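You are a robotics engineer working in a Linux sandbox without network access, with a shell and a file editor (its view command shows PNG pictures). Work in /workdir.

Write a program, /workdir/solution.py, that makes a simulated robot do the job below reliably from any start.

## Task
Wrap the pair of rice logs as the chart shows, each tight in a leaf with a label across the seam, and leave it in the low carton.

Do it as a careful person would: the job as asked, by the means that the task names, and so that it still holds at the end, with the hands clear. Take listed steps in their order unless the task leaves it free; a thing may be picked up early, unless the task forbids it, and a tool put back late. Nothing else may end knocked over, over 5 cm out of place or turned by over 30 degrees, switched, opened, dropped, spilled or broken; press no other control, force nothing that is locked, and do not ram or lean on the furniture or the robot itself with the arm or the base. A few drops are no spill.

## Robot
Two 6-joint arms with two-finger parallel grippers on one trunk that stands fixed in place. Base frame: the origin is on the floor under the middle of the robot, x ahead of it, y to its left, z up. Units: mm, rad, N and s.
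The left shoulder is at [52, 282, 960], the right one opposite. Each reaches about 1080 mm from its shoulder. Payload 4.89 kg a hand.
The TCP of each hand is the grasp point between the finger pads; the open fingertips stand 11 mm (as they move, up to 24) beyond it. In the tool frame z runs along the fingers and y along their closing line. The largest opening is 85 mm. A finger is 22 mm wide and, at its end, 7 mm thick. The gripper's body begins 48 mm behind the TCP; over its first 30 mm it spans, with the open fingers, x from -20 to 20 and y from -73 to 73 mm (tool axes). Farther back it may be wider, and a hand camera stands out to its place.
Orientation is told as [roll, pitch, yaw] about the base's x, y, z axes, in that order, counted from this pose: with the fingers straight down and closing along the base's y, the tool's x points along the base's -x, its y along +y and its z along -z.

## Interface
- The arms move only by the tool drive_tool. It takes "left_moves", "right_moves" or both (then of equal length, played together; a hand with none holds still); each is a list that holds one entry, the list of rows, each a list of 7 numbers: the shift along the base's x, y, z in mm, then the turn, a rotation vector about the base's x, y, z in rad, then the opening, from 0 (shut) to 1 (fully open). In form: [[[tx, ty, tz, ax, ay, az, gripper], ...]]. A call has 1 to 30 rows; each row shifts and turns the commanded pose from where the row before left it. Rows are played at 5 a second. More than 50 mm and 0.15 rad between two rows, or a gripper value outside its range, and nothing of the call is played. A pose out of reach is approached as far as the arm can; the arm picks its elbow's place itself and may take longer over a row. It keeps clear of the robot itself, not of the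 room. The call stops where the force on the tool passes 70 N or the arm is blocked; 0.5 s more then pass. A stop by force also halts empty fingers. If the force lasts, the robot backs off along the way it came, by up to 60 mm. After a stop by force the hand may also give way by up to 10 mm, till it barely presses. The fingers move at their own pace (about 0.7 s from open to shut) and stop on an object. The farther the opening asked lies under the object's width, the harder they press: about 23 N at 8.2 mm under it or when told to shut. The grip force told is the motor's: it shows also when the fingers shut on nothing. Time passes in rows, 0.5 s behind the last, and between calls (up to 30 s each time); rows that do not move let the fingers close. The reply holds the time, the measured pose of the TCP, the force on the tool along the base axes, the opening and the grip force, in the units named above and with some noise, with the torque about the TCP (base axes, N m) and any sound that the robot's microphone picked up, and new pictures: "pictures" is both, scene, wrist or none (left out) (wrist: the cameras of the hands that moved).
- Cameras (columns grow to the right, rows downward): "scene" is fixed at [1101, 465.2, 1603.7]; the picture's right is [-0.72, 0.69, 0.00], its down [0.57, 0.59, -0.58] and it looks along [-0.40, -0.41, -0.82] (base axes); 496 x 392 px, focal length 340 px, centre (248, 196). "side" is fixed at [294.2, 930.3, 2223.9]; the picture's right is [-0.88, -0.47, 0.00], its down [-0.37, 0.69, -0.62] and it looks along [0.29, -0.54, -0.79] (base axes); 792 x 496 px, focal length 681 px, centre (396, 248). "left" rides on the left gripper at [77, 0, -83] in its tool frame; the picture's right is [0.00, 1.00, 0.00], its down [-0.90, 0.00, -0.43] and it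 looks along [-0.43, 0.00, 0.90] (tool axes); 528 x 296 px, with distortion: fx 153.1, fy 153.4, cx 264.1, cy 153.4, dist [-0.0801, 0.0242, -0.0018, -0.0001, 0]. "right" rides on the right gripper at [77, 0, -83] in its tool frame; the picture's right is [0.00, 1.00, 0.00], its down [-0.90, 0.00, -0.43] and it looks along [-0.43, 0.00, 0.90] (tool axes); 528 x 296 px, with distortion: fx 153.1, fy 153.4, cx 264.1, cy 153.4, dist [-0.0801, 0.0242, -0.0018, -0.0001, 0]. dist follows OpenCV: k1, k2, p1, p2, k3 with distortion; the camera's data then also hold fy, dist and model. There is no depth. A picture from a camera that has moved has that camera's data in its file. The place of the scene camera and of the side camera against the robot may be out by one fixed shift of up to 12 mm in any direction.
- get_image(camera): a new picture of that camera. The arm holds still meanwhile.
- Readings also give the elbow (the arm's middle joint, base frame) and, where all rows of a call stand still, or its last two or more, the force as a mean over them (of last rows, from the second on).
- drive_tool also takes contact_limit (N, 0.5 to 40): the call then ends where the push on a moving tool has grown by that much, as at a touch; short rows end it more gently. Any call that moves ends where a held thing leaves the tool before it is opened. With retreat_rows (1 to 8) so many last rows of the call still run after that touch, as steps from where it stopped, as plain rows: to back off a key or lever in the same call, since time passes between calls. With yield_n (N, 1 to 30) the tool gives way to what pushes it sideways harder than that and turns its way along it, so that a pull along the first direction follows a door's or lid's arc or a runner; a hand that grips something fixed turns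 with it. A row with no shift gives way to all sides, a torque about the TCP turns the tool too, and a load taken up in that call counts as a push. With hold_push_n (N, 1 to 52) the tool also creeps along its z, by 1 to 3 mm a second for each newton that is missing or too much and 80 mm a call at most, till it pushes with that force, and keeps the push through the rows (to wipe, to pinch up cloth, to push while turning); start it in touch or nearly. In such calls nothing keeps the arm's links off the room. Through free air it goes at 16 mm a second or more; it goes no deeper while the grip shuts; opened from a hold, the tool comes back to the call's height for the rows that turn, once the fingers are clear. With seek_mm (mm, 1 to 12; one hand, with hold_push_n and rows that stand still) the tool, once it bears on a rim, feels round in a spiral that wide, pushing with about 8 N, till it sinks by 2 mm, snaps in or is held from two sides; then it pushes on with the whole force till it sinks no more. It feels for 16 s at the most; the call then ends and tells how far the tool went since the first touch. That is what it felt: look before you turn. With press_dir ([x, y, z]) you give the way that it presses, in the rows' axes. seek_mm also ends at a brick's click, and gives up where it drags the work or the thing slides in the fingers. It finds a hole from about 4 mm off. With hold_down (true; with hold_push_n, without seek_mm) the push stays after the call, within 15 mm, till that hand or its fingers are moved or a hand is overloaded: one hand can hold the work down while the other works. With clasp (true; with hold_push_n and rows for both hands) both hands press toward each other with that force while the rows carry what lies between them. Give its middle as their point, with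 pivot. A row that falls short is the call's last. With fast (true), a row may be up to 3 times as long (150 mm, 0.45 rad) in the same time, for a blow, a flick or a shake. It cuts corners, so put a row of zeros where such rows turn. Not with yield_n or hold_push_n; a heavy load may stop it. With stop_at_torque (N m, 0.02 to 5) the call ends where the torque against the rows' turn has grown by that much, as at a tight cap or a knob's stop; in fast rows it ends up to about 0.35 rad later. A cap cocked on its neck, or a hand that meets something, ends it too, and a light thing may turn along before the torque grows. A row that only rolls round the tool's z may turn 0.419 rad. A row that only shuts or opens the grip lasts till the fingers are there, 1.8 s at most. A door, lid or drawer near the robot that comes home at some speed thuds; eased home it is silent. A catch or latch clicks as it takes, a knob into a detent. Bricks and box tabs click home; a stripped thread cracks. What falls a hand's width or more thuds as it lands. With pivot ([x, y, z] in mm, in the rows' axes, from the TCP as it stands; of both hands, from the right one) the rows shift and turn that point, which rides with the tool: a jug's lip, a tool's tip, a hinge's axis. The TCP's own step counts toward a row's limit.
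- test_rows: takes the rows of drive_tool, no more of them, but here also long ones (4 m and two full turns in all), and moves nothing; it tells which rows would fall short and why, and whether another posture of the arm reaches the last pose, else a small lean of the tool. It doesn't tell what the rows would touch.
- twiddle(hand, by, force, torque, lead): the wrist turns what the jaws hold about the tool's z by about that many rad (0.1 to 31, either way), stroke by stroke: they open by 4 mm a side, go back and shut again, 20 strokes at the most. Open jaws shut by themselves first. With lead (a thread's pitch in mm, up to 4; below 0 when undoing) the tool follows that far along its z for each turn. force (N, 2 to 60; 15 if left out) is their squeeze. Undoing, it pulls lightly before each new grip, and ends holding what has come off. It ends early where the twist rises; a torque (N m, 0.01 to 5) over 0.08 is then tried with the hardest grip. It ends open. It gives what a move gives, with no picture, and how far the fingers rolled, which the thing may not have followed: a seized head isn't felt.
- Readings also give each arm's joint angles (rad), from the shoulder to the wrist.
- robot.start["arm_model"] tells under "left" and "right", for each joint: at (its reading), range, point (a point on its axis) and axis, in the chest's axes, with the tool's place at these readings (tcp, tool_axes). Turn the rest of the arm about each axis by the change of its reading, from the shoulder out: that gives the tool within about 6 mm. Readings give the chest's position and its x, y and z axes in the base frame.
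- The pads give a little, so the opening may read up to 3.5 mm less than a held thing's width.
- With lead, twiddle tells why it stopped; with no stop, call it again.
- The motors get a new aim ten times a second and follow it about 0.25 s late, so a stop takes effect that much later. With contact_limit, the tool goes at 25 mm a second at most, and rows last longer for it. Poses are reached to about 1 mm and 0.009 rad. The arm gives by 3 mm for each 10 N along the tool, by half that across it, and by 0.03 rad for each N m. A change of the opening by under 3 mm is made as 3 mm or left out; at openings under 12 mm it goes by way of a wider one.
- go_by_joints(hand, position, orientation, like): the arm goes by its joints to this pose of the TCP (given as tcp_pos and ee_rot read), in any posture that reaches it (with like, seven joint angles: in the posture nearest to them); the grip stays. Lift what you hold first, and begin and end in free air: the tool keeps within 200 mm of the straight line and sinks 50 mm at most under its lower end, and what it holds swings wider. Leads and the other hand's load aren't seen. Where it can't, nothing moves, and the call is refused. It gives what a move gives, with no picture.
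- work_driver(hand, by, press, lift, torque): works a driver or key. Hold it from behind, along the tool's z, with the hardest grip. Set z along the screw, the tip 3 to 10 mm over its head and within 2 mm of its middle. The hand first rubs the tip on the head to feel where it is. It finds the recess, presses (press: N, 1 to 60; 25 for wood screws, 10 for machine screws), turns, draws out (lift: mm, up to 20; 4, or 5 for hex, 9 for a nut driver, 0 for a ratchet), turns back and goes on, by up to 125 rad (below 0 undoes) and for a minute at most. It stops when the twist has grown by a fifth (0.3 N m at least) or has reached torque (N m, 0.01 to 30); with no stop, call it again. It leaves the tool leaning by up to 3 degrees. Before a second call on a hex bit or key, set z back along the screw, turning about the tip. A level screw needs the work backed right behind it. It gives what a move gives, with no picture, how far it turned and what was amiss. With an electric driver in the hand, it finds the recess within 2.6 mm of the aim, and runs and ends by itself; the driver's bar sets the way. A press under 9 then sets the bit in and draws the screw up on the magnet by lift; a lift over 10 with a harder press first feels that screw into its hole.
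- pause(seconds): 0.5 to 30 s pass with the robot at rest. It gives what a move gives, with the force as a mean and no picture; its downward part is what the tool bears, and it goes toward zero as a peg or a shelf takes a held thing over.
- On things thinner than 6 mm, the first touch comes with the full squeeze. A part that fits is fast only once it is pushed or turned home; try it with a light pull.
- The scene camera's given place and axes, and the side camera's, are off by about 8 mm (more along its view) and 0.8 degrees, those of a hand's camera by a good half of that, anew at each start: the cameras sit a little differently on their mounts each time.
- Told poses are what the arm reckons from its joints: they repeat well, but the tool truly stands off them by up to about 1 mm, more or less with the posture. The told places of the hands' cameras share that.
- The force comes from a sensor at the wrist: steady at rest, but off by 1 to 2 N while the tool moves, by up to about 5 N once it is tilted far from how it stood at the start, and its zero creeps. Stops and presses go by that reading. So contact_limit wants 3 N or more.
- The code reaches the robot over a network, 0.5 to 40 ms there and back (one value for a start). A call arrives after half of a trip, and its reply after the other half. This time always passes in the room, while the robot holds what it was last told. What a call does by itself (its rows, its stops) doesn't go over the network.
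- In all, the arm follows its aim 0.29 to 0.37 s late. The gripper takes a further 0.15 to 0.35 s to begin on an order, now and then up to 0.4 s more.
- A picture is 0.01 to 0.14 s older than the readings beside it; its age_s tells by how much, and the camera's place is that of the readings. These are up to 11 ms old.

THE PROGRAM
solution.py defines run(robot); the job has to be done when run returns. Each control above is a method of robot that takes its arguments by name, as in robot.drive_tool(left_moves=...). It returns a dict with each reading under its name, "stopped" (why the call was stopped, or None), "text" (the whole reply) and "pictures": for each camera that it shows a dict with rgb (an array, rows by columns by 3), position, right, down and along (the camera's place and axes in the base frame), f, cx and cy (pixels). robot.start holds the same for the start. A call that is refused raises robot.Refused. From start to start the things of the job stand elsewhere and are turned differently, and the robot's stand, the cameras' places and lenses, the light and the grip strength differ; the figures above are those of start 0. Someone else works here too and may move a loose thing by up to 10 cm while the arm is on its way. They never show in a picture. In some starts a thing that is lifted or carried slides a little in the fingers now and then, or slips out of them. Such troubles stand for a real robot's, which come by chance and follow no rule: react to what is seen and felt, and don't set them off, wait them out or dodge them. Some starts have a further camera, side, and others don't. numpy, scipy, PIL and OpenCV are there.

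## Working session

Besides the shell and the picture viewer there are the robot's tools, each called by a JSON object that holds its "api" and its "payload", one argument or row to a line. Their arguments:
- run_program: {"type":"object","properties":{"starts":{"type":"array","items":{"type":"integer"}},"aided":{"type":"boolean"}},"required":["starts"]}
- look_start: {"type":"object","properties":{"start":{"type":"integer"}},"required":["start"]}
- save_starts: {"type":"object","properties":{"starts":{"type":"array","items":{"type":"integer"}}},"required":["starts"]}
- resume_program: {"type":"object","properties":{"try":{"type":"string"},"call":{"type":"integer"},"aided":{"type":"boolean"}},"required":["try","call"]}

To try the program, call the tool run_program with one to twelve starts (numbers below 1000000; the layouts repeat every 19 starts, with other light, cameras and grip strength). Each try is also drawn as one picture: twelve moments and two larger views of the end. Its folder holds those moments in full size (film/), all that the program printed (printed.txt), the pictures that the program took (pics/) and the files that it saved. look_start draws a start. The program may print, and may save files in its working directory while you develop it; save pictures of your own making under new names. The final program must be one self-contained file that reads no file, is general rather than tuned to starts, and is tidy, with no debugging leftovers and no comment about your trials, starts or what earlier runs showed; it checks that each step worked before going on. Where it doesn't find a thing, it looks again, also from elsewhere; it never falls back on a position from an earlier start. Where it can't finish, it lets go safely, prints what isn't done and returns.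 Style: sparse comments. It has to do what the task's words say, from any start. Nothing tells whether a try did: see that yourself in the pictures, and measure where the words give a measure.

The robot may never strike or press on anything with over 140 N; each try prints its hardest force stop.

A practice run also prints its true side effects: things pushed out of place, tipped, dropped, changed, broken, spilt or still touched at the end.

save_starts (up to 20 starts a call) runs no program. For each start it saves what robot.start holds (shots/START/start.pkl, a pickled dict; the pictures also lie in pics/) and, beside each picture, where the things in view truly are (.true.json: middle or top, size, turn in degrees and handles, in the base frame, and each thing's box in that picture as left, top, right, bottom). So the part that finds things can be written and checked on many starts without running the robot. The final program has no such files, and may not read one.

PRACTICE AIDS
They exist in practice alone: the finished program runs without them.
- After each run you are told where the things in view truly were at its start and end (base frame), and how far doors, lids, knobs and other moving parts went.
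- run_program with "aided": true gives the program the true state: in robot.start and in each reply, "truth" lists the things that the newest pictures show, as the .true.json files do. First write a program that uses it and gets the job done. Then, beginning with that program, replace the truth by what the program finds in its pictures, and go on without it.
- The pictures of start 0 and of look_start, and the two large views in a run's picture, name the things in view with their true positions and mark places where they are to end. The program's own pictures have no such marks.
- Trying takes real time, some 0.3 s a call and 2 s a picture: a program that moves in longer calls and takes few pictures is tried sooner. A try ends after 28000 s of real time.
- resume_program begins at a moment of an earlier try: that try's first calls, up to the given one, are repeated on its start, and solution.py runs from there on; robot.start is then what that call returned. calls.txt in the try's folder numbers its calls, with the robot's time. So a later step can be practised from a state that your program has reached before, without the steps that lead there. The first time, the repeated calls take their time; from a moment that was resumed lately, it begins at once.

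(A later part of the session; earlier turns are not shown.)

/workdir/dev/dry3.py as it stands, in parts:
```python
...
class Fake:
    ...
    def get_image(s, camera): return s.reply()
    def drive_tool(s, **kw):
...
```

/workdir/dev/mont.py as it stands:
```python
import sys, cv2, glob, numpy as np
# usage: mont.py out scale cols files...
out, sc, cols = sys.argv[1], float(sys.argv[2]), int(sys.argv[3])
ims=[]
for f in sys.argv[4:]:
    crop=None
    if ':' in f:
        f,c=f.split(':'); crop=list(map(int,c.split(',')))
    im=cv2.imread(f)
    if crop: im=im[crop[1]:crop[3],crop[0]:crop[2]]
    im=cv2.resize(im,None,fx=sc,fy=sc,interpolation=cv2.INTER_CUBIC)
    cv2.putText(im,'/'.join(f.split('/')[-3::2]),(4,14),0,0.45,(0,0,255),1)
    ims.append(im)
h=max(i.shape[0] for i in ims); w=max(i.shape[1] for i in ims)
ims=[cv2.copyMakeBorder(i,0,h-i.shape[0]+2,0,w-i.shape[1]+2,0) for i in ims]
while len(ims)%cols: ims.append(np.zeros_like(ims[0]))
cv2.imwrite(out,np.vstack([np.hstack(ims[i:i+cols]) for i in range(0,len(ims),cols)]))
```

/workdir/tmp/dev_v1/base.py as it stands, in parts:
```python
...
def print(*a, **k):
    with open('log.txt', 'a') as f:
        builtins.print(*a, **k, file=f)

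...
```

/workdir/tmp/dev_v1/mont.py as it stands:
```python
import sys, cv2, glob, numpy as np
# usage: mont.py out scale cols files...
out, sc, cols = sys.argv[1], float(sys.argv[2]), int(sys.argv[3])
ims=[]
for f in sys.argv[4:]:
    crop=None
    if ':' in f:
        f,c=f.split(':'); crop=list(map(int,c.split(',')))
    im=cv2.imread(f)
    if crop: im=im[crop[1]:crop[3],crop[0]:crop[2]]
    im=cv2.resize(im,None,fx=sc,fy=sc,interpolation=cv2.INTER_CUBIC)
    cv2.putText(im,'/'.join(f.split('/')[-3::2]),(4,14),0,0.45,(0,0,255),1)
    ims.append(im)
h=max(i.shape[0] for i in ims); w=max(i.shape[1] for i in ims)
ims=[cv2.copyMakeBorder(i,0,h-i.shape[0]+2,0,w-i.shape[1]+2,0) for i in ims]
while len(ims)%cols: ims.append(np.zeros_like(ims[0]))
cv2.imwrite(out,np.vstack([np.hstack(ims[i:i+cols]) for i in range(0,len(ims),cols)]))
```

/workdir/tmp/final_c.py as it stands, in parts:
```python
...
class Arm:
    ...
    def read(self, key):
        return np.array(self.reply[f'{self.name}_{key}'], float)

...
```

{"api": "resume_program", "payload": {
  "try": "059_start396",
  "call": 36
}}

```text
start 396: the program ran to its end; ended at 55 s after 1 calls; force stops 0; side effects: wr rice broken; wr rice is still touched; picture: runs/064_start396/film.png
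truly, at the start (base frame, mm): low carton top [786.0, -337.0, 744.0], turned -80.0 degrees; long banana leaf middle [816.0, 67.0, 765.0], its own corners [[893.0, 112.0, 765.0], [730.0, 92.0, 765.0], [738.0, 23.0, 765.0], [902.0, 43.0, 765.0]], 100% lying open; long banana leaf middle [831.0, -52.0, 765.0], its own corners [[908.0, -7.0, 765.0], [744.0, -27.0, 765.0], [753.0, -97.0, 765.0], [917.0, -76.0, 765.0]], 100% lying open; sticky rice log middle [845.0, 281.0, 760.0], turned 3.0 degrees; sticky rice log middle [915.0, 285.0, 760.0], turned 3.0 degrees; sticky label middle [933.0, -334.0, 834.0], its own corners [[919.0, -352.0, 858.0], [947.0, -353.0, 858.0], [947.0, -315.0, 809.0], [919.0, -315.0, 809.0]], 71% lying open; sticky label middle [987.0, -334.0, 834.0], its own corners [[973.0, -353.0, 858.0], [1001.0, -353.0, 858.0], [1001.0, -315.0, 809.0], [973.0, -315.0, 809.0]], 71% lying open; low carton middle [786.0, -337.0, 760.0], turned -80.0 degrees; small blue tray middle [880.0, 283.0, 745.0], turned -87.0 degrees; wrapping board middle [851.0, 11.0, 752.0], turned -83.0 degrees; label holder middle [960.0, -265.0, 791.0], turned 0.0 degrees
truly, at the end (base frame, mm): low carton top [786.0, -337.0, 744.0], turned -80.0 degrees; long banana leaf middle [816.0, 67.0, 765.0], its own corners [[893.0, 112.0, 765.0], [730.0, 92.0, 765.0], [738.0, 23.0, 765.0], [902.0, 43.0, 765.0]], 100% lying open; long banana leaf middle [831.0, -52.0, 765.0], its own corners [[908.0, -7.0, 765.0], [744.0, -27.0, 765.0], [753.0, -97.0, 765.0], [917.0, -76.0, 765.0]], 100% lying open; sticky rice log middle [844.0, 283.0, 761.0], turned 4.0 degrees; sticky rice log middle [915.0, 285.0, 760.0], turned 3.0 degrees; sticky label middle [933.0, -334.0, 834.0],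 its own corners [[919.0, -352.0, 858.0], [947.0, -353.0, 858.0], [947.0, -315.0, 809.0], [919.0, -315.0, 809.0]], 71% lying open; sticky label middle [987.0, -334.0, 834.0], its own corners [[973.0, -353.0, 858.0], [1001.0, -353.0, 858.0], [1001.0, -315.0, 809.0], [973.0, -315.0, 809.0]], 71% lying open; small blue tray middle [880.0, 284.0, 745.0], turned -87.0 degrees; wrapping board middle [851.0, 11.0, 752.0], turned -83.0 degrees; low carton middle [786.0, -337.0, 760.0], turned -80.0 degrees; wrapping chart middle [1171.0, 37.0, 873.0], turned -90.0 degrees
55.4 [845.4, 283.3, 768.0] [-0.003, 0.0, 0.08] [0.5, -0.1, 0.2] [0.04, 0.08, 0.0] 52.8 0.6 stopped in row 1 (left hand): the held thing left the tool; the commanded pose is now the measured one
.1
right_gripper_force: 0.1
right_joint angles: [-0.279, 0.152, 0.0, 1.836, 1.991, 1.571, -0.003]
right_elbow: [124.0, -431.0, 1380.0]
left joints allow a turn about the tool's z of: [3.142, -2.967]
chest position: [0.0, -0.0, 960.0]
chest axes: [[1.0, 0.0, 0.0], [0.0, 1.0, 0.0], [0.0, 0.0, 1.0]]
stopped in row 1 (left hand): the held thing left the tool; the commanded pose is now the measured one
```

```bash
cd /workdir && ls runs/064_start396/pics runs/063_start396/pics; python3 dev/mont.py tmp/m.png 2 2 $(ls runs/063_start396/pics/*left.png | sed 's/$/:130,60,400,296/') $(ls runs/064_start396/pics/*left.png | sed 's/$/:130,60,400,296/'); cat runs/034_start314/printed.txt | head -20; grep -n -E "log|Trying" runs/034_start314/log.txt | head -20 | cut -c1-200
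```

```text
runs/063_start396/pics:
045_left.json
045_left.png
048_left.json
048_left.png

runs/064_start396/pics:
047_left.json
047_left.png
4:log t57 Fz3 w51.2 g23
5:Trying again: stopped in row 1 (left hand): the held thing left the tool; the commanded pose is now the measured one
7:Trying again: the left hand missed its grip
9:Trying again: the left hand missed its grip
11:log t107 Fz1 w50.8 g5
16:hung t131 Fz0 w42.0 g0 | in(38/40 h24 b2) out(55/55 h0 b0) top 38 log(-1 1 h17) box 33
17:fold t136 Fz0 w34.9 g12 | in(26/26 h1 b1) out(55/55 h0 b0) top 37 log(-0 0 h17) box 33
18:hung t144 Fz-0 w34.9 g13 | in(101/104 h84 b1) out(67/69 h19 b4) top 122 log(83 3 h104) box 33
19:hung t150 Fz-1 w35.6 g18 | in(-7/-2 h2 b-2) out(21/24 h0 b5) top 53 log(1 -0 h31) box 46
20:drawn t155 Fz3 w35.1 g18 | in(-21/-18 h1 b-2) out(21/24 h0 b5) top 42 log(-20 0 h18) box 44
21:roll [-19.8   2.4] yaw 1.1 tail 43 turn 180 fit 1.00 0.94 | in(-21/-19 h1 b-2) out(21/24 h0 b5) top 37 log(-15 1 h18) box 47
23:roll [-5.2  1.5] yaw 0.2 tail 27 turn 180 fit 1.00 0.96 | in(-22/-21 h7 b-1) out(20/23 h0 b5) top 36 log(-5 0 h17) box 33
25:roll [-44.8  -0.6] yaw 0.6 tail 27 turn 180 fit 1.00 0.96 | in(-63/-61 h8 b-3) out(-19/-17 h0 b3) top 36 log(-46 -2 h17) box 33
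27:roll [-44.8  -0.7] yaw 0.4 tail 27 turn 180 fit 1.00 0.96 | in(-63/-61 h8 b-3) out(-19/-17 h0 b3) top 36 log(-46 -2 h17) box 33 label(42/42 h11 b-1)(-17/-17 h0 b-0)
28:laid (array([-17.1,  -0.4]), np.float64(-0.7)) fit 1.00 1.00 | in(-63/-61 h8 b-3) out(-19/-17 h0 b3) top 36 log(-46 -2 h17) box 33 label(42/42 h11 b-1)(-17/-17 h0 b-0)
30:landed t223 Fz3 w35.6 g18 | in(-26/-27 h7 b-3) out(18/20 h0 b1) top 36 log(-12 -2 h18) box 36 label(42/42 h11 b-1)(-17/-18 h0 b-3)
31:roll [-9.  -1.8] yaw -0.7 tail 28 turn 180 fit 1.00 0.88 | in(-25/-26 h8 b-4) out(18/20 h0 b1) top 36 log(-10 -3 h18) box 33 label(44/45 h0 b-0)(-17/-18 h0 b-3)
33:roll [7.4 0.1] yaw 0.3 tail 13 turn 180 fit 1.00 0.69 | in(-10/-11 h22 b-2) out(19/21 h0 b4) top 36 log(6 -1 h18) box 47 label(45/46 h2 b2)(-11/-12 h10 b-0)
35:roll [26.3  2.2] yaw -0.9 tail 14 turn 180 fit 1.00 0.73 | in(23/22 h37 b-2) out(18/21 h0 b4) top 38 log(27 1 h18) box 41 label(45/47 h0 b3)(11/11 h32 b-1)
37:roll [30.3 -0.1] yaw -0.8 tail 12 turn -110 fit 1.00 0.51 | in(38/37 h34 b-3) out(10/12 h6 b2) top 37 log(29 -1 h17) box 46 label(35/36 h0 b1)(24/27 h36 b-2)
```

View /workdir/tmp/m.png

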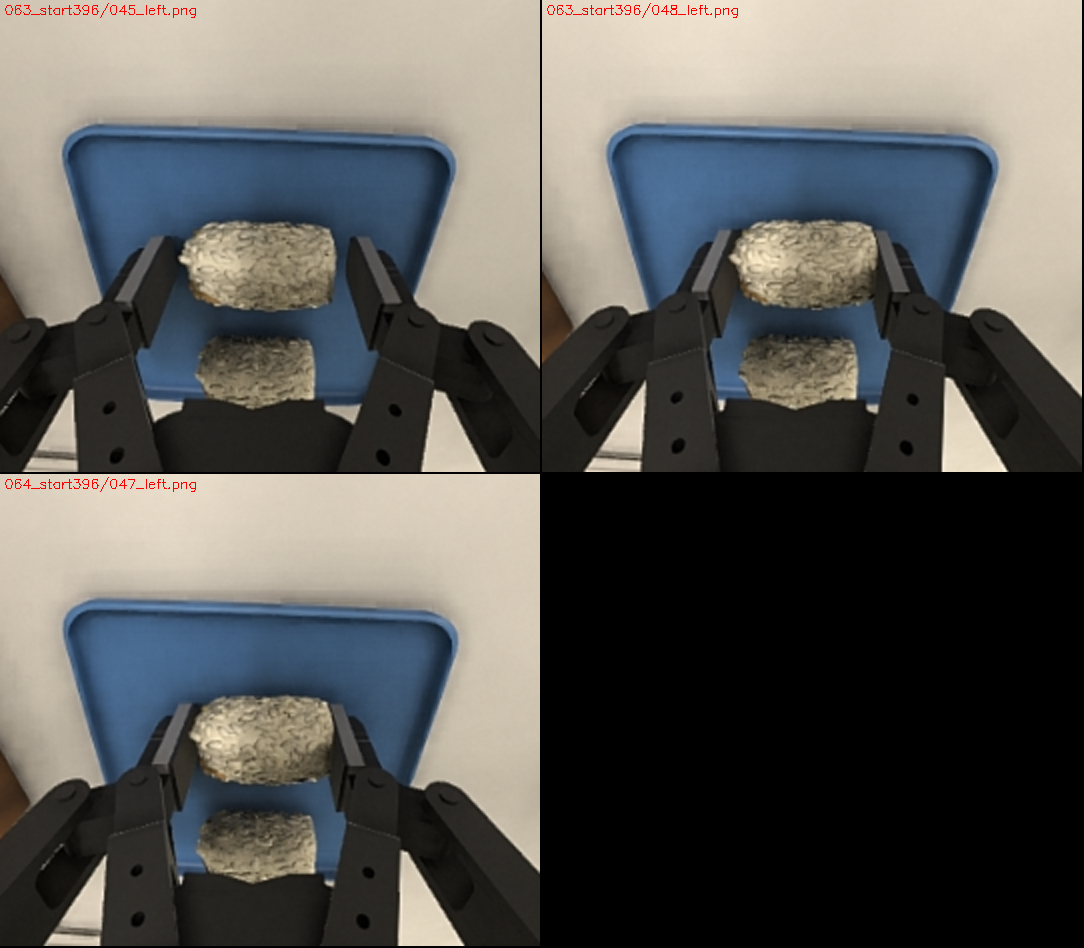

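```bash
cd /workdir && cat > solution.py <<'E'
def run(robot):
    def show(r): return '%.1f w%.1f g%.1f Fz%.1f %s' % (r['t'], r['left_gripper_width'], r['left_gripper_force'], r['left_ft_force'][2], (r['stopped'] or '')[30:60])
    def grip(o): return robot.drive_tool(left_moves=[[[0,0,0,0,0,0,o/85]]])
    for o in (58, 57, 56, 55.5, 55, 54.5, 54, 53.5, 53, 52.5, 52, 51.5, 51, 50, 49):
        grip(o + 6)
        a = grip(o); b = robot.pause(seconds=2)
        print(o, show(a), '|', show(b))
        if a['stopped'] or b['stopped']: break
E
grep -n -E "log t|Trying" runs/034_start318/log.txt runs/032_start308/log.txt | head -20 | cut -c1-200
```

```text
runs/034_start318/log.txt:4:log t54 Fz4 w52.4 g22
runs/034_start318/log.txt:37:log t281 Fz0 w55.7 g7
runs/034_start318/log.txt:73:Trying again: the roll is not in sight
runs/034_start318/log.txt:106:Trying again: the label does not come up
runs/034_start318/log.txt:139:Trying again: the label does not come up
runs/034_start318/log.txt:172:Trying again: the label does not come up
runs/034_start318/log.txt:177:Trying again: stopped in row 3 (left hand): the force on the tool changed by as much as was asked; the commanded pose now lies on the row's line, as far along as the tool
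runs/034_start318/log.txt:208:Trying again: the label does not come up
runs/032_start308/log.txt:4:Trying again: stopped in row 1 (left hand): the held thing left the tool; the commanded pose is now the measured one
runs/032_start308/log.txt:6:Trying again: the left hand missed its grip
runs/032_start308/log.txt:8:Trying again: the left hand missed its grip
runs/032_start308/log.txt:10:Trying again: the left hand missed its grip
runs/032_start308/log.txt:12:log t109 Fz1 w54.8 g2
runs/032_start308/log.txt:45:log t328 Fz1 w56.0 g5
```

{"api": "resume_program", "payload": {
  "try": "059_start396",
  "call": 35
}}

```text
start 396: the program ran to its end; ended at 68 s after 9 calls; force stops 0; side effects: none; picture: runs/065_start396/film.png
truly, at the start (base frame, mm): low carton top [786.0, -337.0, 744.0], turned -80.0 degrees; long banana leaf middle [816.0, 67.0, 765.0], its own corners [[893.0, 112.0, 765.0], [730.0, 92.0, 765.0], [738.0, 23.0, 765.0], [902.0, 43.0, 765.0]], 100% lying open; long banana leaf middle [831.0, -52.0, 765.0], its own corners [[908.0, -7.0, 765.0], [744.0, -27.0, 765.0], [753.0, -97.0, 765.0], [917.0, -76.0, 765.0]], 100% lying open; sticky rice log middle [845.0, 281.0, 760.0], turned 3.0 degrees; sticky rice log middle [915.0, 285.0, 760.0], turned 3.0 degrees; sticky label middle [933.0, -334.0, 834.0], its own corners [[919.0, -352.0, 858.0], [947.0, -353.0, 858.0], [947.0, -315.0, 809.0], [919.0, -315.0, 809.0]], 71% lying open; sticky label middle [987.0, -334.0, 834.0], its own corners [[973.0, -353.0, 858.0], [1001.0, -353.0, 858.0], [1001.0, -315.0, 809.0], [973.0, -315.0, 809.0]], 71% lying open; low carton middle [786.0, -337.0, 760.0], turned -80.0 degrees; small blue tray middle [880.0, 283.0, 745.0],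 turned -87.0 degrees; wrapping board middle [851.0, 11.0, 752.0], turned -83.0 degrees; label holder middle [960.0, -265.0, 791.0], turned 0.0 degrees
truly, at the end (base frame, mm): low carton top [786.0, -337.0, 744.0], turned -80.0 degrees; long banana leaf middle [816.0, 67.0, 765.0], its own corners [[893.0, 112.0, 765.0], [730.0, 92.0, 765.0], [738.0, 23.0, 765.0], [902.0, 43.0, 765.0]], 100% lying open; long banana leaf middle [831.0, -52.0, 765.0], its own corners [[908.0, -7.0, 765.0], [744.0, -27.0, 765.0], [753.0, -97.0, 765.0], [917.0, -76.0, 765.0]], 100% lying open; sticky rice log middle [844.0, 283.0, 760.0], turned 4.0 degrees; sticky rice log middle [914.0, 285.0, 760.0], turned 3.0 degrees; sticky label middle [933.0, -334.0, 834.0], its own corners [[919.0, -352.0, 858.0], [947.0, -353.0, 858.0], [947.0, -315.0, 809.0], [919.0, -315.0, 809.0]], 71% lying open; sticky label middle [987.0, -334.0, 834.0], its own corners [[973.0, -353.0, 858.0], [1001.0, -353.0, 858.0], [1001.0, -315.0, 809.0], [973.0, -315.0, 809.0]], 71% lying open; small blue tray middle [879.0, 284.0, 745.0], turned -87.0 degrees; wrapping board middle [851.0, 11.0, 752.0], turned -83.0 degrees; low carton middle [786.0, -337.0, 760.0], turned -80.0 degrees; wrapping chart middle [1171.0, 37.0, 873.0], turned -90.0 degrees
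58 55.2 w58.4 g0.0 Fz0.4  | 57.7 w58.4 g0.1 Fz0.2 
57 60.2 w57.8 g0.8 Fz0.5  | 62.7 w57.8 g0.7 Fz0.7 
56 65.7 w56.4 g0.1 Fz0.2 the held thing left the tool;  | 68.2 w56.4 g0.0 Fz0.3
```

```bash
cd /workdir && cat > solution.py <<'E'
def run(robot):
    def show(r): return '%.1f w%.1f g%.1f Fz%.1f %s' % (r['t'], r['left_gripper_width'], r['left_gripper_force'], r['left_ft_force'][2], (r['stopped'] or '')[30:50])
    def grip(o): return robot.drive_tool(left_moves=[[[0,0,0,0,0,0,o/85]]])
    for o in (57, 56, 55.5, 55, 54.5, 54, 53.5, 53, 52.5, 52, 51.5, 51, 50, 49, 48, 47, 55, 54, 53, 52):
        grip(64)
        a = grip(o); b = robot.pause(seconds=2)
        print(o, show(a), '|', show(b))
E
```

```text
(no output)
```

{"api": "resume_program", "payload": {
  "try": "059_start396",
  "call": 35
}}

```text
start 396: the program ran to its end; ended at 154 s after 60 calls; force stops 0; side effects: wr rice broken; wr rice is still touched; picture: runs/066_start396/film.png
truly, at the start (base frame, mm): low carton top [786.0, -337.0, 744.0], turned -80.0 degrees; long banana leaf middle [816.0, 67.0, 765.0], its own corners [[893.0, 112.0, 765.0], [730.0, 92.0, 765.0], [738.0, 23.0, 765.0], [902.0, 43.0, 765.0]], 100% lying open; long banana leaf middle [831.0, -52.0, 765.0], its own corners [[908.0, -7.0, 765.0], [744.0, -27.0, 765.0], [753.0, -97.0, 765.0], [917.0, -76.0, 765.0]], 100% lying open; sticky rice log middle [845.0, 281.0, 760.0], turned 3.0 degrees; sticky rice log middle [915.0, 285.0, 760.0], turned 3.0 degrees; sticky label middle [933.0, -334.0, 834.0], its own corners [[919.0, -352.0, 858.0], [947.0, -353.0, 858.0], [947.0, -315.0, 809.0], [919.0, -315.0, 809.0]], 71% lying open; sticky label middle [987.0, -334.0, 834.0], its own corners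 [[973.0, -353.0, 858.0], [1001.0, -353.0, 858.0], [1001.0, -315.0, 809.0], [973.0, -315.0, 809.0]], 71% lying open; low carton middle [786.0, -337.0, 760.0], turned -80.0 degrees; small blue tray middle [880.0, 283.0, 745.0], turned -87.0 degrees; wrapping board middle [851.0, 11.0, 752.0], turned -83.0 degrees; label holder middle [960.0, -265.0, 791.0], turned 0.0 degrees
truly, at the end (base frame, mm): low carton top [786.0, -337.0, 744.0], turned -80.0 degrees; long banana leaf middle [816.0, 67.0, 765.0], its own corners [[893.0, 112.0, 765.0], [730.0, 92.0, 765.0], [738.0, 23.0, 765.0], [902.0, 43.0, 765.0]], 100% lying open; long banana leaf middle [831.0, -52.0, 765.0], its own corners [[908.0, -7.0, 765.0], [744.0, -27.0, 765.0], [753.0, -97.0, 765.0], [917.0, -76.0, 765.0]], 100% lying open; sticky rice log middle [844.0, 282.0, 760.0], turned 5.0 degrees; sticky rice log middle [915.0, 285.0, 760.0], turned 3.0 degrees; sticky label middle [933.0, -334.0, 834.0], its own corners [[919.0, -352.0, 858.0], [947.0, -353.0, 858.0], [947.0, -315.0, 809.0], [919.0, -315.0, 809.0]], 71% lying open; sticky label middle [987.0, -334.0, 834.0], its own corners [[973.0, -353.0, 858.0], [1001.0, -353.0, 858.0], [1001.0, -315.0, 809.0], [973.0, -315.0, 809.0]], 71% lying open; small blue tray middle [880.0, 283.0, 745.0], turned -87.0 degrees; wrapping board middle [851.0, 11.0, 752.0], turned -83.0 degrees; low carton middle [786.0, -337.0, 760.0], turned -80.0 degrees; wrapping chart middle [1171.0, 37.0, 873.0], turned -90.0 degrees
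57 55.2 w57.8 g0.8 Fz0.6  | 57.7 w57.8 g0.9 Fz0.6 
56 60.9 w56.4 g0.1 Fz0.2 the held thing left  | 63.4 w56.4 g0.1 Fz0.1 
55.5 65.6 w55.4 g0.7 Fz0.0  | 68.1 w55.4 g0.3 Fz0.2 
55 70.5 w55.4 g0.1 Fz0.2  | 73.0 w55.4 g0.3 Fz0.1 
54.5 75.5 w54.8 g1.0 Fz0.1  | 78.0 w54.8 g1.5 Fz0.1 
54 80.2 w54.5 g2.5 Fz0.4  | 82.7 w54.5 g2.4 Fz0.4 
53.5 85.5 w54.5 g2.4 Fz0.2  | 88.0 w54.5 g2.6 Fz0.4 
53 90.4 w54.1 g3.0 Fz0.9  | 93.0 w54.1 g3.0 Fz0.6 
52.5 96.2 w54.1 g0.1 Fz0.3 the held thing left  | 98.7 w54.1 g0.0 Fz0.0 
52 101.1 w52.5 g1.3 Fz-0.1  | 103.6 w52.5 g1.2 Fz0.1 
51.5 106.0 w52.1 g1.1 Fz0.4  | 108.5 w52.1 g1.4 Fz0.3 
51 110.9 w51.5 g1.9 Fz0.5  | 113.4 w51.5 g2.0 Fz0.5 
50 115.8 w50.8 g5.3 Fz0.7  | 118.3 w50.8 g5.3 Fz0.7 
49 121.0 w50.5 g6.5 Fz0.7  | 123.5 w50.5 g7.4 Fz0.9 
48 125.9 w50.5 g7.5 Fz1.2  | 128.4 w50.5 g7.9 Fz1.3 
47 131.7 w49.5 g13.4 Fz2.6  | 134.2 w49.5 g13.4 Fz3.0 
55 136.6 w54.8 g0.0 Fz0.0  | 139.1 w54.8 g0.1 Fz0.5 
54 141.7 w54.1 g0.1 Fz0.4  | 144.2 w54.1 g0.0 Fz0.4 
53 146.7 w52.8 g0.0 Fz-0.1  | 149.2 w52.8 g0.0 Fz0.4 
52 151.6 w52.5 g0.8 Fz0.5  | 154.1 w52.5 g0.8 Fz0.4
```

```bash
cd /workdir && cat > solution.py <<'E'
import numpy as np
def run(robot):
    def show(r): return 'w%.1f g%.1f Fz%.1f%s' % (r['left_gripper_width'], r['left_gripper_force'], r['left_ft_force'][2], ' STOP' if r['stopped'] else '')
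    def grip(*os): return robot.drive_tool(left_moves=[[[0,0,0,0,0,0,o/85] for o in os]])
    def move(x, z, o=72): robot.drive_tool(left_moves=[[[x/3,0,z/3,0,0,0,o/85]]*3])
    print('A: 72 -> 52.8')
    for i in range(10):
        t = grip(72)['t']; a = grip(52.8); b = robot.pause(seconds=1.5)
        print('%.1f' % (a['t'] - t), show(a), '|', show(b))
    grip(72); move(0, 40); move(69.5, 0); robot.drive_tool(left_moves=[[[0,2,0,0,0,0,72/85]]]); move(0, -40)
    print('B: staged')
    for i in range(8):
        grip(72)
        print(' | '.join(show(grip(o)) for o in (61.5, 58.3, 55.2)), '|', show(robot.pause(seconds=1.5)))
E
```

```text
(no output)
```

{"api": "resume_program", "payload": {
  "try": "059_start396",
  "call": 35
}}

```text
start 396: the program ran to its end; ended at 169 s after 75 calls; force stops 0; side effects: wr rice is still touched; picture: runs/067_start396/film.png
truly, at the start (base frame, mm): low carton top [786.0, -337.0, 744.0], turned -80.0 degrees; long banana leaf middle [816.0, 67.0, 765.0], its own corners [[893.0, 112.0, 765.0], [730.0, 92.0, 765.0], [738.0, 23.0, 765.0], [902.0, 43.0, 765.0]], 100% lying open; long banana leaf middle [831.0, -52.0, 765.0], its own corners [[908.0, -7.0, 765.0], [744.0, -27.0, 765.0], [753.0, -97.0, 765.0], [917.0, -76.0, 765.0]], 100% lying open; sticky rice log middle [845.0, 281.0, 760.0], turned 3.0 degrees; sticky rice log middle [915.0, 285.0, 760.0], turned 3.0 degrees; sticky label middle [933.0, -334.0, 834.0], its own corners [[919.0, -352.0, 858.0], [947.0, -353.0, 858.0], [947.0, -315.0, 809.0], [919.0, -315.0, 809.0]], 71% lying open; sticky label middle [987.0, -334.0, 834.0], its own corners [[973.0, -353.0, 858.0], [1001.0, -353.0, 858.0], [1001.0, -315.0, 809.0], [973.0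, -315.0, 809.0]], 71% lying open; low carton middle [786.0, -337.0, 760.0], turned -80.0 degrees; small blue tray middle [880.0, 283.0, 745.0], turned -87.0 degrees; wrapping board middle [851.0, 11.0, 752.0], turned -83.0 degrees; label holder middle [960.0, -265.0, 791.0], turned 0.0 degrees
truly, at the end (base frame, mm): low carton top [786.0, -337.0, 744.0], turned -80.0 degrees; long banana leaf middle [816.0, 67.0, 765.0], its own corners [[893.0, 112.0, 765.0], [730.0, 92.0, 765.0], [738.0, 23.0, 765.0], [902.0, 43.0, 765.0]], 100% lying open; long banana leaf middle [831.0, -52.0, 765.0], its own corners [[908.0, -7.0, 765.0], [744.0, -27.0, 765.0], [753.0, -97.0, 765.0], [917.0, -76.0, 765.0]], 100% lying open; sticky rice log middle [844.0, 283.0, 760.0], turned 5.0 degrees; sticky rice log middle [914.0, 285.0, 760.0], turned 3.0 degrees; sticky label middle [933.0, -334.0, 834.0], its own corners [[919.0, -352.0, 858.0], [947.0, -353.0, 858.0], [947.0, -315.0, 809.0], [919.0, -315.0, 809.0]], 71% lying open; sticky label middle [987.0, -334.0, 834.0], its own corners [[973.0, -353.0, 858.0], [1001.0, -353.0, 858.0], [1001.0, -315.0, 809.0], [973.0, -315.0, 809.0]], 71% lying open; small blue tray middle [879.0, 283.0, 745.0], turned -87.0 degrees; wrapping board middle [851.0, 11.0, 752.0], turned -83.0 degrees; low carton middle [786.0, -337.0, 760.0], turned -80.0 degrees; wrapping chart middle [1171.0, 37.0, 873.0], turned -90.0 degrees
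A: 72 -> 52.8
2.2 w55.1 g8.9 Fz2.8 | w55.1 g10.8 Fz2.8
2.2 w55.1 g9.0 Fz0.5 | w55.1 g9.2 Fz0.2
1.5 w54.8 g10.7 Fz3.3 | w54.8 g9.8 Fz3.2
2.0 w54.8 g11.4 Fz1.1 | w54.8 g10.0 Fz0.7
1.8 w54.8 g9.8 Fz2.7 | w54.8 g10.0 Fz2.7
2.2 w55.1 g11.3 Fz1.1 | w54.8 g10.6 Fz0.4
2.0 w55.1 g11.4 Fz0.5 | w54.8 g10.0 Fz0.4
2.2 w55.1 g11.9 Fz0.8 | w54.8 g9.6 Fz0.4
2.1 w54.8 g9.4 Fz0.1 | w54.8 g9.8 Fz-0.2
2.0 w55.1 g8.2 Fz0.7 | w54.8 g9.8 Fz0.5
B: staged
w62.0 g0.0 Fz0.8 | w58.4 g0.3 Fz0.5 | w55.1 g0.0 Fz0.2 STOP | w55.4 g0.3 Fz0.2
w61.7 g0.1 Fz0.6 | w58.4 g0.1 Fz0.5 | w55.4 g0.8 Fz0.8 | w55.4 g0.4 Fz0.6
w61.7 g0.1 Fz0.4 | w58.4 g0.1 Fz0.3 | w55.4 g0.6 Fz0.6 | w56.1 g0.3 Fz0.8
w61.7 g0.1 Fz0.7 | w58.7 g0.0 Fz0.8 | w56.1 g0.3 Fz0.4 | w56.1 g0.3 Fz0.6
w61.7 g0.0 Fz0.3 | w58.7 g0.0 Fz0.4 | w56.1 g0.2 Fz0.7 | w56.1 g0.4 Fz0.7
w62.0 g0.1 Fz0.6 | w58.7 g0.0 Fz0.6 | w55.1 g1.2 Fz0.6 | w55.1 g1.2 Fz0.8
w62.0 g0.0 Fz0.6 | w58.1 g0.1 Fz0.4 | w55.4 g0.6 Fz0.9 | w55.4 g1.2 Fz0.9
w61.7 g0.1 Fz0.5 | w58.4 g0.0 Fz0.4 | w55.4 g0.4 Fz0.9 | w55.4 g0.5 Fz1.1
```

```bash
cd /workdir && cat > solution.py <<'E'
import numpy as np
def run(robot):
    def show(r): return 'w%.1f g%.1f Fz%.1f%s' % (r['left_gripper_width'], r['left_gripper_force'], r['left_ft_force'][2], ' STOP' if r['stopped'] else '')
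    def grip(*os): return robot.drive_tool(left_moves=[[[0,0,0,0,0,0,o/85] for o in os]])
    def pic():
        r = robot.get_image(camera='left')
        t = min((t for t in r['truth'] if 'log' in t['name'] and 'centre' in t), key=lambda t: t['centre'][0])
        return {k: v for k, v in t.items() if k not in ('name',)}
    print(pic())
    for o in (52.8, 56, 55, 52.5, 52, 50):
        a = grip(o); b = robot.pause(seconds=1.5); grip(72)
        t = pic()
        print(o, show(a), '|', show(b), t['centre'], t.get('size'), t.get('yaw'), t.get('box'))
E
```

```text
(no output)
```

{"api": "resume_program", "payload": {
  "try": "059_start396",
  "call": 35,
  "aided": true
}}

```text
start 396: the program ran to its end; ended at 82 s after 25 calls; force stops 0; side effects: wr rice broken; picture: runs/068_start396/film.png
truly, at the start (base frame, mm): low carton top [786.0, -337.0, 744.0], turned -80.0 degrees; long banana leaf middle [816.0, 67.0, 765.0], its own corners [[893.0, 112.0, 765.0], [730.0, 92.0, 765.0], [738.0, 23.0, 765.0], [902.0, 43.0, 765.0]], 100% lying open; long banana leaf middle [831.0, -52.0, 765.0], its own corners [[908.0, -7.0, 765.0], [744.0, -27.0, 765.0], [753.0, -97.0, 765.0], [917.0, -76.0, 765.0]], 100% lying open; sticky rice log middle [845.0, 281.0, 760.0], turned 3.0 degrees; sticky rice log middle [915.0, 285.0, 760.0], turned 3.0 degrees; sticky label middle [933.0, -334.0, 834.0], its own corners [[919.0, -352.0, 858.0], [947.0, -353.0, 858.0], [947.0, -315.0, 809.0], [919.0, -315.0, 809.0]], 71% lying open; sticky label middle [987.0, -334.0, 834.0], its own corners [[973.0, -353.0, 858.0], [1001.0, -353.0, 858.0], [1001.0, -315.0, 809.0], [973.0, -315.0, 809.0]], 71% lying open; low carton middle [786.0, -337.0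, 760.0], turned -80.0 degrees; small blue tray middle [880.0, 283.0, 745.0], turned -87.0 degrees; wrapping board middle [851.0, 11.0, 752.0], turned -83.0 degrees; label holder middle [960.0, -265.0, 791.0], turned 0.0 degrees
truly, at the end (base frame, mm): low carton top [786.0, -337.0, 744.0], turned -80.0 degrees; long banana leaf middle [816.0, 67.0, 765.0], its own corners [[893.0, 112.0, 765.0], [730.0, 92.0, 765.0], [738.0, 23.0, 765.0], [902.0, 43.0, 765.0]], 100% lying open; long banana leaf middle [831.0, -52.0, 765.0], its own corners [[908.0, -7.0, 765.0], [744.0, -27.0, 765.0], [753.0, -97.0, 765.0], [917.0, -76.0, 765.0]], 100% lying open; sticky rice log middle [844.0, 283.0, 760.0], turned 4.0 degrees; sticky rice log middle [915.0, 285.0, 760.0], turned 3.0 degrees; sticky label middle [933.0, -334.0, 834.0], its own corners [[919.0, -352.0, 858.0], [947.0, -353.0, 858.0], [947.0, -315.0, 809.0], [919.0, -315.0, 809.0]], 71% lying open; sticky label middle [987.0, -334.0, 834.0], its own corners [[973.0, -353.0, 858.0], [1001.0, -353.0, 858.0], [1001.0, -315.0, 809.0], [973.0, -315.0, 809.0]], 71% lying open; small blue tray middle [880.0, 283.0, 745.0], turned -87.0 degrees; wrapping board middle [851.0, 11.0, 752.0], turned -83.0 degrees; low carton middle [786.0, -337.0, 760.0], turned -80.0 degrees; wrapping chart middle [1171.0, 37.0, 873.0], turned -90.0 degrees
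{'centre': [845.0, 281.0, 760.0], 'size': [33.0, 58.0, 33.0], 'yaw': 3.0, 'tilt': 0, 'foot_top_z': [744.0, 777.0]}
52.8 w52.8 g0.1 Fz0.1 STOP | w53.1 g1.2 Fz0.3 [844.0, 283.0, 760.0] [33.0, 58.0, 33.0] 4.0 None
56 w56.1 g0.1 Fz0.4 | w56.1 g0.0 Fz0.5 [844.0, 283.0, 760.0] [33.0, 58.0, 33.0] 4.0 None
55 w54.8 g0.1 Fz0.5 | w54.8 g0.0 Fz0.4 [844.0, 283.0, 760.0] [33.0, 58.0, 33.0] 4.0 None
52.5 w53.1 g0.5 Fz0.4 | w53.1 g0.6 Fz0.7 [844.0, 283.0, 760.0] [33.0, 58.0, 33.0] 4.0 None
52 w52.1 g5.2 Fz1.3 | w52.1 g5.1 Fz1.5 [844.0, 283.0, 760.0] [33.0, 58.0, 33.0] 4.0 None
50 w51.5 g6.9 Fz1.0 | w51.5 g7.2 Fz1.1 [844.0, 283.0, 760.0] [33.0, 58.0, 33.0] 4.0 None
```

```bash
cd /workdir && python3 - <<'E'
import json,glob,re
for d in ('runs/034_start314','runs/032_start308','runs/034_start318'):
    print(d, re.findall(r"arm\.clamp\([^)]*\); self.note\('log'", open(d+'/solution.py').read()))
    try:
        n=0
        for l in open(d+'/trace.txt'):
            r=json.loads(l)
            if 'lay_log' in r[1] and ('clamp' in r[1] or r[9] or r[8]>1.5):
                print('  ',r[1][0],r[2],r[4],r[6],r[7],r[8],(r[9] or '')[30:55]); n+=1
                if n>14: break
    except Exception as e: print(e)
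# all first grips
rows=[]
for f in sorted(glob.glob('runs/*/trace.txt')):
    prev=None
    for l in open(f):
        r=json.loads(l)
        if r[1][:3]==['grip','clamp','lay_log']:
            rows.append((f[5:17],r[7],r[8],r[6][2],bool(r[9]),round(r[2]-prev[2],1) if prev else 0))
        prev=r
print(len(rows)); print([r for r in rows if r[4] or r[1]<55.1 or r[2]<2])
E
for d in runs/055_start*; do grep -c . $d/calls.txt >/dev/null; done; ls runs | cut -c1-3 | uniq -c | awk '$1>3{printf "%s:%s ", $2,$1}'
```

```text
runs/034_start314 ["arm.clamp(54, 62); self.note('log'"]
   grip 56.8 [0.1, 0.1, 0.9] [-0.3, -0.4, 3.2] 51.2 23.1 
   lay_log 57.5 [-0.2, -0.2, -0.3] [0.0, -0.2, 0.3] 55.6 1.4 the held thing left the t
   grip 72.0 [0.3, -0.4, -0.3] [-0.3, -0.4, 0.4] 54.5 0.6 
   grip 74.0 [0.3, -0.4, -0.8] [-0.1, -0.1, 0.4] 53.6 0.0 the held thing left the t
   grip 89.2 [0.5, 0.0, -0.6] [0.2, -0.2, 0.4] 54.0 0.0 
   grip 90.7 [0.5, 0.0, -0.4] [-0.2, -0.1, 1.0] 51.7 1.4 
   grip 105.0 [0.7, 0.0, 0.2] [0.0, -0.3, -0.1] 54.5 0.1 
   grip 106.6 [0.7, 0.0, 0.6] [0.2, -0.5, 1.0] 50.8 4.7 
   lay_log 107.5 [0.6, 0.1, 0.2] [-0.5, 0.3, -0.6] 50.4 3.9 
   travel 109.7 [0.9, -0.2, 0.4] [0.3, -0.1, 0.0] 50.4 4.1 
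   lay_log 110.8 [-0.0, 0.1, 0.1] [-0.1, -0.4, 0.2] 50.4 4.0 
   feel 112.0 [-0.1, -0.0, 4.0] [0.0, -0.3, 1.4] 50.8 4.9 the force on the tool cha
   grip 334.7 [-0.2, -0.1, 0.1] [0.5, -0.5, 0.3] 56.8 1.2 the held thing left the t
   grip 336.5 [0.4, 0.1, 0.6] [0.2, -0.5, 3.4] 53.2 11.6 
   lay_log 337.4 [0.1, 0.1, -0.2] [-0.3, -0.8, -1.0] 53.2 11.5 
runs/032_start308 ["arm.clamp(54, 62); self.note('log'"]
   grip 55.2 [-0.5, -0.3, 0.2] [0.1, 0.4, -0.2] 54.5 0.3 the held thing left the t
   grip 68.7 [-0.3, 0.3, 0.6] [0.4, -0.6, 0.5] 54.5 1.5 
   grip 82.3 [-0.1, -0.3, -0.2] [-0.2, 0.2, 0.7] 54.8 0.7 
   grip 95.9 [0.2, -0.3, 0.4] [0.6, -0.3, 0.6] 54.8 1.0 
   grip 109.4 [-0.5, 0.2, 0.5] [0.2, -0.4, 0.9] 54.8 2.2 
   grip 328.3 [0.2, 0.1, -0.1] [0.2, -0.4, 1.4] 56.0 5.1 
   lay_log 329.2 [0.4, 0.3, 0.0] [-0.3, 0.0, -0.8] 56.0 5.3 
   travel 331.9 [-0.1, -0.2, 0.3] [-0.3, 0.3, -0.5] 56.0 5.6 
   lay_log 332.9 [0.2, -0.0, -0.5] [-0.3, -0.2, -0.2] 56.0 5.2 
   feel 333.9 [-0.1, 0.1, 0.0] [-0.3, 0.0, 0.9] 56.0 5.3 
runs/034_start318 ["arm.clamp(54, 62); self.note('log'"]
   grip 54.0 [0.0, -0.0, 0.7] [-1.0, 0.8, 4.1] 52.4 22.5 
   lay_log 55.6 [-0.1, 0.1, 0.1] [0.1, 0.4, -1.1] 54.7 2.6 
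   travel 57.8 [-0.7, -1.3, -0.3] [-0.2, 0.4, -0.9] 54.7 2.2 
   lay_log 58.7 [1.2, 0.7, 1.9] [-0.2, 0.6, 2.6] 54.7 2.6 
   feel 59.8 [1.3, 0.6, 2.5] [0.0, 0.6, 3.7] 54.7 3.1 
   grip 280.6 [0.2, -0.1, 0.1] [0.0, 0.1, 0.3] 55.7 6.9 
   lay_log 281.5 [-0.4, -0.6, -0.9] [-0.1, 0.4, -1.8] 55.7 7.0 
   travel 284.0 [-0.7, -1.3, -0.5] [-0.2, 0.6, -1.2] 55.7 6.7 
   lay_log 284.9 [0.8, 0.7, -0.2] [-0.3, -0.2, -0.7] 55.7 6.3 
   feel 286.0 [1.0, 1.0, 0.0] [0.1, 0.1, -0.9] 55.7 6.7 
124
[('022_start210', 54.5, 0.1, 1.1, False, 1.3), ('027_start211', 54.4, 0.0, -0.2, False, 1.3), ('032_start308', 54.5, 0.3, -0.2, True, 2.3), ('032_start308', 54.5, 1.5, 0.5, False, 1.3), ('032_start308', 54.8, 0.7, 0.7, False, 1.4), ('032_start308', 54.8, 1.0, 0.6, False, 1.2), ('032_start308', 54.8, 2.2, 0.9, False, 1.2), ('034_start314', 51.2, 23.1, 3.2, False, 1.6), ('034_start314', 54.5, 0.6, 0.4, False, 1.2), ('034_start314', 53.6, 0.0, 0.4, True, 2.0), ('034_start314', 54.0, 0.0, 0.4, False, 1.3), ('034_start314', 51.7, 1.4, 1.0, False, 1.5), ('034_start314', 54.5, 0.1, -0.1, False, 1.3), ('034_start314', 50.8, 4.7, 1.0, False, 1.6), ('034_start314', 56.8, 1.2, 0.3, True, 2.6), ('034_start314', 53.2, 11.6, 3.4, False, 1.8), ('034_start318', 52.4, 22.5, 4.1, False, 1.5), ('040_start335', 53.1, 0.1, -0.1, False, 1.3), ('040_start335', 63.2, 0.0, 0.1, False, 1.1), ('040_start335', 50.4, 0.1, 0.2, False, 1.3), ('040_start335', 60.5, 0.0, 0.4, False, 1.3), ('049_start344', 53.2, 0.0, 0.8, False, 1.5), ('049_start344', 63.3, 0.1, 0.8, False, 1.3), ('049_start344', 50.0, 0.1, 0.5, False, 1.3), ('049_start344', 59.8, 0.1, 0.8, False, 1.3)]
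011:6 012:6 013:6 014:6 015:6 016:6 017:6 018:6 019:12 020:6 021:4 022:4 023:4 026:4 027:4 032:10 034:9 040:8 049:11 055:12 059:12 
```

```bash
cd /workdir && cat > solution.py <<'E'
import numpy as np, time
def run(robot):
    def grip(o, d=0): return robot.drive_tool(left_moves=[[[d,0,0,0,0,0,o/85]]])
    def move(x, z, o=72): robot.drive_tool(left_moves=[[[x/3,0,z/3,0,0,0,o/85]]*3])
    quick = 'left_gripper_width' in robot.test_rows(left_moves=[[[0,0,1,0,0,0,1]]])
    print('quick', quick)
    def series(o):
        t0 = grip(72)['t']; r = grip(o, 0.6); out = []
        for i in range(14):
            out.append('%.1f:%.1f/%.0f' % (r['t'] - t0, r['left_gripper_width'], r['left_gripper_force']))
            time.sleep(0.1)
            r = robot.test_rows(left_moves=[[[0,0,1,0,0,0,1]]]) if quick else robot.get_image(camera='left')
        print(o, ' '.join(out))
    series(52.8); series(55); series(52.8)
    grip(72); move(0, 40); move(68, 0); robot.drive_tool(left_moves=[[[0,2,0,0,0,0,72/85]]]); move(0, -40)
    series(55.2); series(52.8)
E
```

```text
(no output)
```

{"api": "resume_program", "payload": {
  "try": "059_start396",
  "call": 35
}}

```text
start 396: the program crashed; ended at 56 s after 4 calls; force stops 0; side effects: wr rice is still touched; picture: runs/069_start396/film.png
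truly, at the start (base frame, mm): low carton top [786.0, -337.0, 744.0], turned -80.0 degrees; long banana leaf middle [816.0, 67.0, 765.0], its own corners [[893.0, 112.0, 765.0], [730.0, 92.0, 765.0], [738.0, 23.0, 765.0], [902.0, 43.0, 765.0]], 100% lying open; long banana leaf middle [831.0, -52.0, 765.0], its own corners [[908.0, -7.0, 765.0], [744.0, -27.0, 765.0], [753.0, -97.0, 765.0], [917.0, -76.0, 765.0]], 100% lying open; sticky rice log middle [845.0, 281.0, 760.0], turned 3.0 degrees; sticky rice log middle [915.0, 285.0, 760.0], turned 3.0 degrees; sticky label middle [933.0, -334.0, 834.0], its own corners [[919.0, -352.0, 858.0], [947.0, -353.0, 858.0], [947.0, -315.0, 809.0], [919.0, -315.0, 809.0]], 71% lying open; sticky label middle [987.0, -334.0, 834.0], its own corners [[973.0, -353.0, 858.0], [1001.0, -353.0, 858.0], [1001.0, -315.0, 809.0], [973.0, -315.0, 809.0]], 71% lying open; low carton middle [786.0, -337.0, 760.0], turned -80.0 degrees; small blue tray middle [880.0, 283.0, 745.0], turned -87.0 degrees; wrapping board middle [851.0, 11.0, 752.0], turned -83.0 degrees; label holder middle [960.0, -265.0, 791.0], turned 0.0 degrees
truly, at the end (base frame, mm): low carton top [786.0, -337.0, 744.0], turned -80.0 degrees; long banana leaf middle [816.0, 67.0, 765.0], its own corners [[893.0, 112.0, 765.0], [730.0, 92.0, 765.0], [738.0, 23.0, 765.0], [902.0, 43.0, 765.0]], 100% lying open; long banana leaf middle [831.0, -52.0, 765.0], its own corners [[908.0, -7.0, 765.0], [744.0, -27.0, 765.0], [753.0, -97.0, 765.0], [917.0, -76.0, 765.0]], 100% lying open; sticky rice log middle [844.0, 283.0, 760.0], turned 4.0 degrees; sticky rice log middle [914.0, 285.0, 760.0], turned 3.0 degrees; sticky label middle [933.0, -334.0, 834.0],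 its own corners [[919.0, -352.0, 858.0], [947.0, -353.0, 858.0], [947.0, -315.0, 809.0], [919.0, -315.0, 809.0]], 71% lying open; sticky label middle [987.0, -334.0, 834.0], its own corners [[973.0, -353.0, 858.0], [1001.0, -353.0, 858.0], [1001.0, -315.0, 809.0], [973.0, -315.0, 809.0]], 71% lying open; small blue tray middle [880.0, 284.0, 745.0], turned -87.0 degrees; wrapping board middle [851.0, 11.0, 752.0], turned -83.0 degrees; low carton middle [786.0, -337.0, 760.0], turned -80.0 degrees; wrapping chart middle [1171.0, 37.0, 873.0], turned -90.0 degrees
quick False
Traceback (most recent call last):
  File "solution.py", line 14, in run
    series(52.8); series(55); series(52.8)
    ~~~~~~^^^^^^
  File "solution.py", line 10, in series
    out.append('%.1f:%.1f/%.0f' % (r['t'] - t0, r['left_gripper_width'], r['left_gripper_force']))
                                   ~^^^^^
KeyError: 't'
```

```bash
cd /workdir && cat > solution.py <<'E'
import numpy as np, time
def run(robot):
    def grip(o, d=0): return robot.drive_tool(left_moves=[[[d,0,0,0,0,0,o/85]]])
    def move(x, z, o=72): robot.drive_tool(left_moves=[[[x/3,0,z/3,0,0,0,o/85]]*3])
    r = robot.get_image(camera='left'); print(list(r), r['text'][:200])
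    def series(o):
        t0 = grip(72)['t']; r = grip(o, 0.6); out = []
        for i in range(6):
            out.append('%.1f:%.1f/%.0f' % (r['t'] - t0, r['left_gripper_width'], r['left_gripper_force']))
            r = robot.pause(seconds=0.5)
        print(o, ' '.join(out))
    series(52.8); series(55); series(52.8)
    grip(72); move(0, 40); move(68, 0); robot.drive_tool(left_moves=[[[0,2,0,0,0,0,72/85]]]); move(0, -40)
    series(55.2); series(52.8)
E
```

```text
(no output)
```

{"api": "resume_program", "payload": {
  "try": "059_start396",
  "call": 35
}}

```text
start 396: the program ran to its end; ended at 101 s after 46 calls; force stops 0; side effects: wr rice is still touched; picture: runs/070_start396/film.png
truly, at the start (base frame, mm): low carton top [786.0, -337.0, 744.0], turned -80.0 degrees; long banana leaf middle [816.0, 67.0, 765.0], its own corners [[893.0, 112.0, 765.0], [730.0, 92.0, 765.0], [738.0, 23.0, 765.0], [902.0, 43.0, 765.0]], 100% lying open; long banana leaf middle [831.0, -52.0, 765.0], its own corners [[908.0, -7.0, 765.0], [744.0, -27.0, 765.0], [753.0, -97.0, 765.0], [917.0, -76.0, 765.0]], 100% lying open; sticky rice log middle [845.0, 281.0, 760.0], turned 3.0 degrees; sticky rice log middle [915.0, 285.0, 760.0], turned 3.0 degrees; sticky label middle [933.0, -334.0, 834.0], its own corners [[919.0, -352.0, 858.0], [947.0, -353.0, 858.0], [947.0, -315.0, 809.0], [919.0, -315.0, 809.0]], 71% lying open; sticky label middle [987.0, -334.0, 834.0], its own corners [[973.0, -353.0, 858.0], [1001.0, -353.0, 858.0], [1001.0, -315.0, 809.0], [973.0, -315.0, 809.0]], 71% lying open; low carton middle [786.0, -337.0, 760.0], turned -80.0 degrees; small blue tray middle [880.0, 283.0, 745.0], turned -87.0 degrees; wrapping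 board middle [851.0, 11.0, 752.0], turned -83.0 degrees; label holder middle [960.0, -265.0, 791.0], turned 0.0 degrees
truly, at the end (base frame, mm): low carton top [786.0, -337.0, 744.0], turned -80.0 degrees; long banana leaf middle [816.0, 67.0, 765.0], its own corners [[893.0, 112.0, 765.0], [730.0, 92.0, 765.0], [738.0, 23.0, 765.0], [902.0, 43.0, 765.0]], 100% lying open; long banana leaf middle [831.0, -52.0, 765.0], its own corners [[908.0, -7.0, 765.0], [744.0, -27.0, 765.0], [753.0, -97.0, 765.0], [917.0, -76.0, 765.0]], 100% lying open; sticky rice log middle [844.0, 283.0, 760.0], turned 4.0 degrees; sticky rice log middle [916.0, 285.0, 760.0], turned 3.0 degrees; sticky label middle [933.0, -334.0, 834.0], its own corners [[919.0, -352.0, 858.0], [947.0, -353.0, 858.0], [947.0, -315.0, 809.0], [919.0, -315.0, 809.0]], 71% lying open; sticky label middle [987.0, -334.0, 834.0], its own corners [[973.0, -353.0, 858.0], [1001.0, -353.0, 858.0], [1001.0, -315.0, 809.0], [973.0, -315.0, 809.0]], 71% lying open; small blue tray middle [880.0, 284.0, 745.0], turned -87.0 degrees; wrapping board middle [851.0, 11.0, 752.0], turned -83.0 degrees; low carton middle [786.0, -337.0, 760.0], turned -80.0 degrees; wrapping chart middle [1171.0, 37.0, 873.0], turned -90.0 degrees
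['stopped', 'text', 'taken', 'pictures'] taken
52.8 1.7:55.1/10 2.7:55.1/11 3.7:55.1/10 4.7:55.1/11 5.7:55.1/10 6.7:55.1/11
55 1.2:53.1/30 2.2:56.4/0 3.2:56.4/0 4.2:56.4/0 5.2:56.4/0 6.2:56.4/0
52.8 1.2:53.5/3 2.2:53.5/3 3.2:53.5/3 4.2:53.5/3 5.2:53.5/3 6.2:53.5/3
55.2 1.2:56.8/4 2.2:56.8/4 3.2:56.8/4 4.2:56.8/4 5.2:56.8/4 6.2:56.8/4
52.8 2.2:55.1/12 3.2:55.1/11 4.2:55.1/10 5.2:55.1/11 6.2:55.1/11 7.2:55.1/11
```

```bash
cd /workdir && cat > tmp/grips.py <<'E'
import numpy as np, time
def run(robot):
    def grip(o, d=0): return robot.drive_tool(left_moves=[[[d,0,0,0,0,0,o/85]]])
    def move(x, z, o=72): robot.drive_tool(left_moves=[[[x/3,0,z/3,0,0,0,o/85]]*3])
    def series(name, shut, n):
        out = []
        for i in range(n):
            t0 = grip(72)['t']; r = shut(grip, robot, i); b = robot.pause(seconds=0.7)
            out.append('%.1f:%.1f/%.0f>%.1f/%.0f' % (r['t'] - t0, r['left_gripper_width'], r['left_gripper_force'], b['left_gripper_width'], b['left_gripper_force']))
            if r['stopped'] or b['left_gripper_width'] + b['left_gripper_force'] / 5 < 55.8: break
        print(name, ' '.join(out))
    series(*TESTS[0])
    grip(72); move(0, 40); move(69.5, 0); robot.drive_tool(left_moves=[[[0,2,0,0,0,0,72/85]]]); move(0, -40)
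    series(*TESTS[1])
    grip(72); move(0, 40)
E
cp tmp/grips.py solution.py; echo "TESTS = [('51.3', lambda g, r, i: g(51.3), 16), ('49.8', lambda g, r, i: g(49.8), 16)]" >> solution.py
```

```text
(no output)
```

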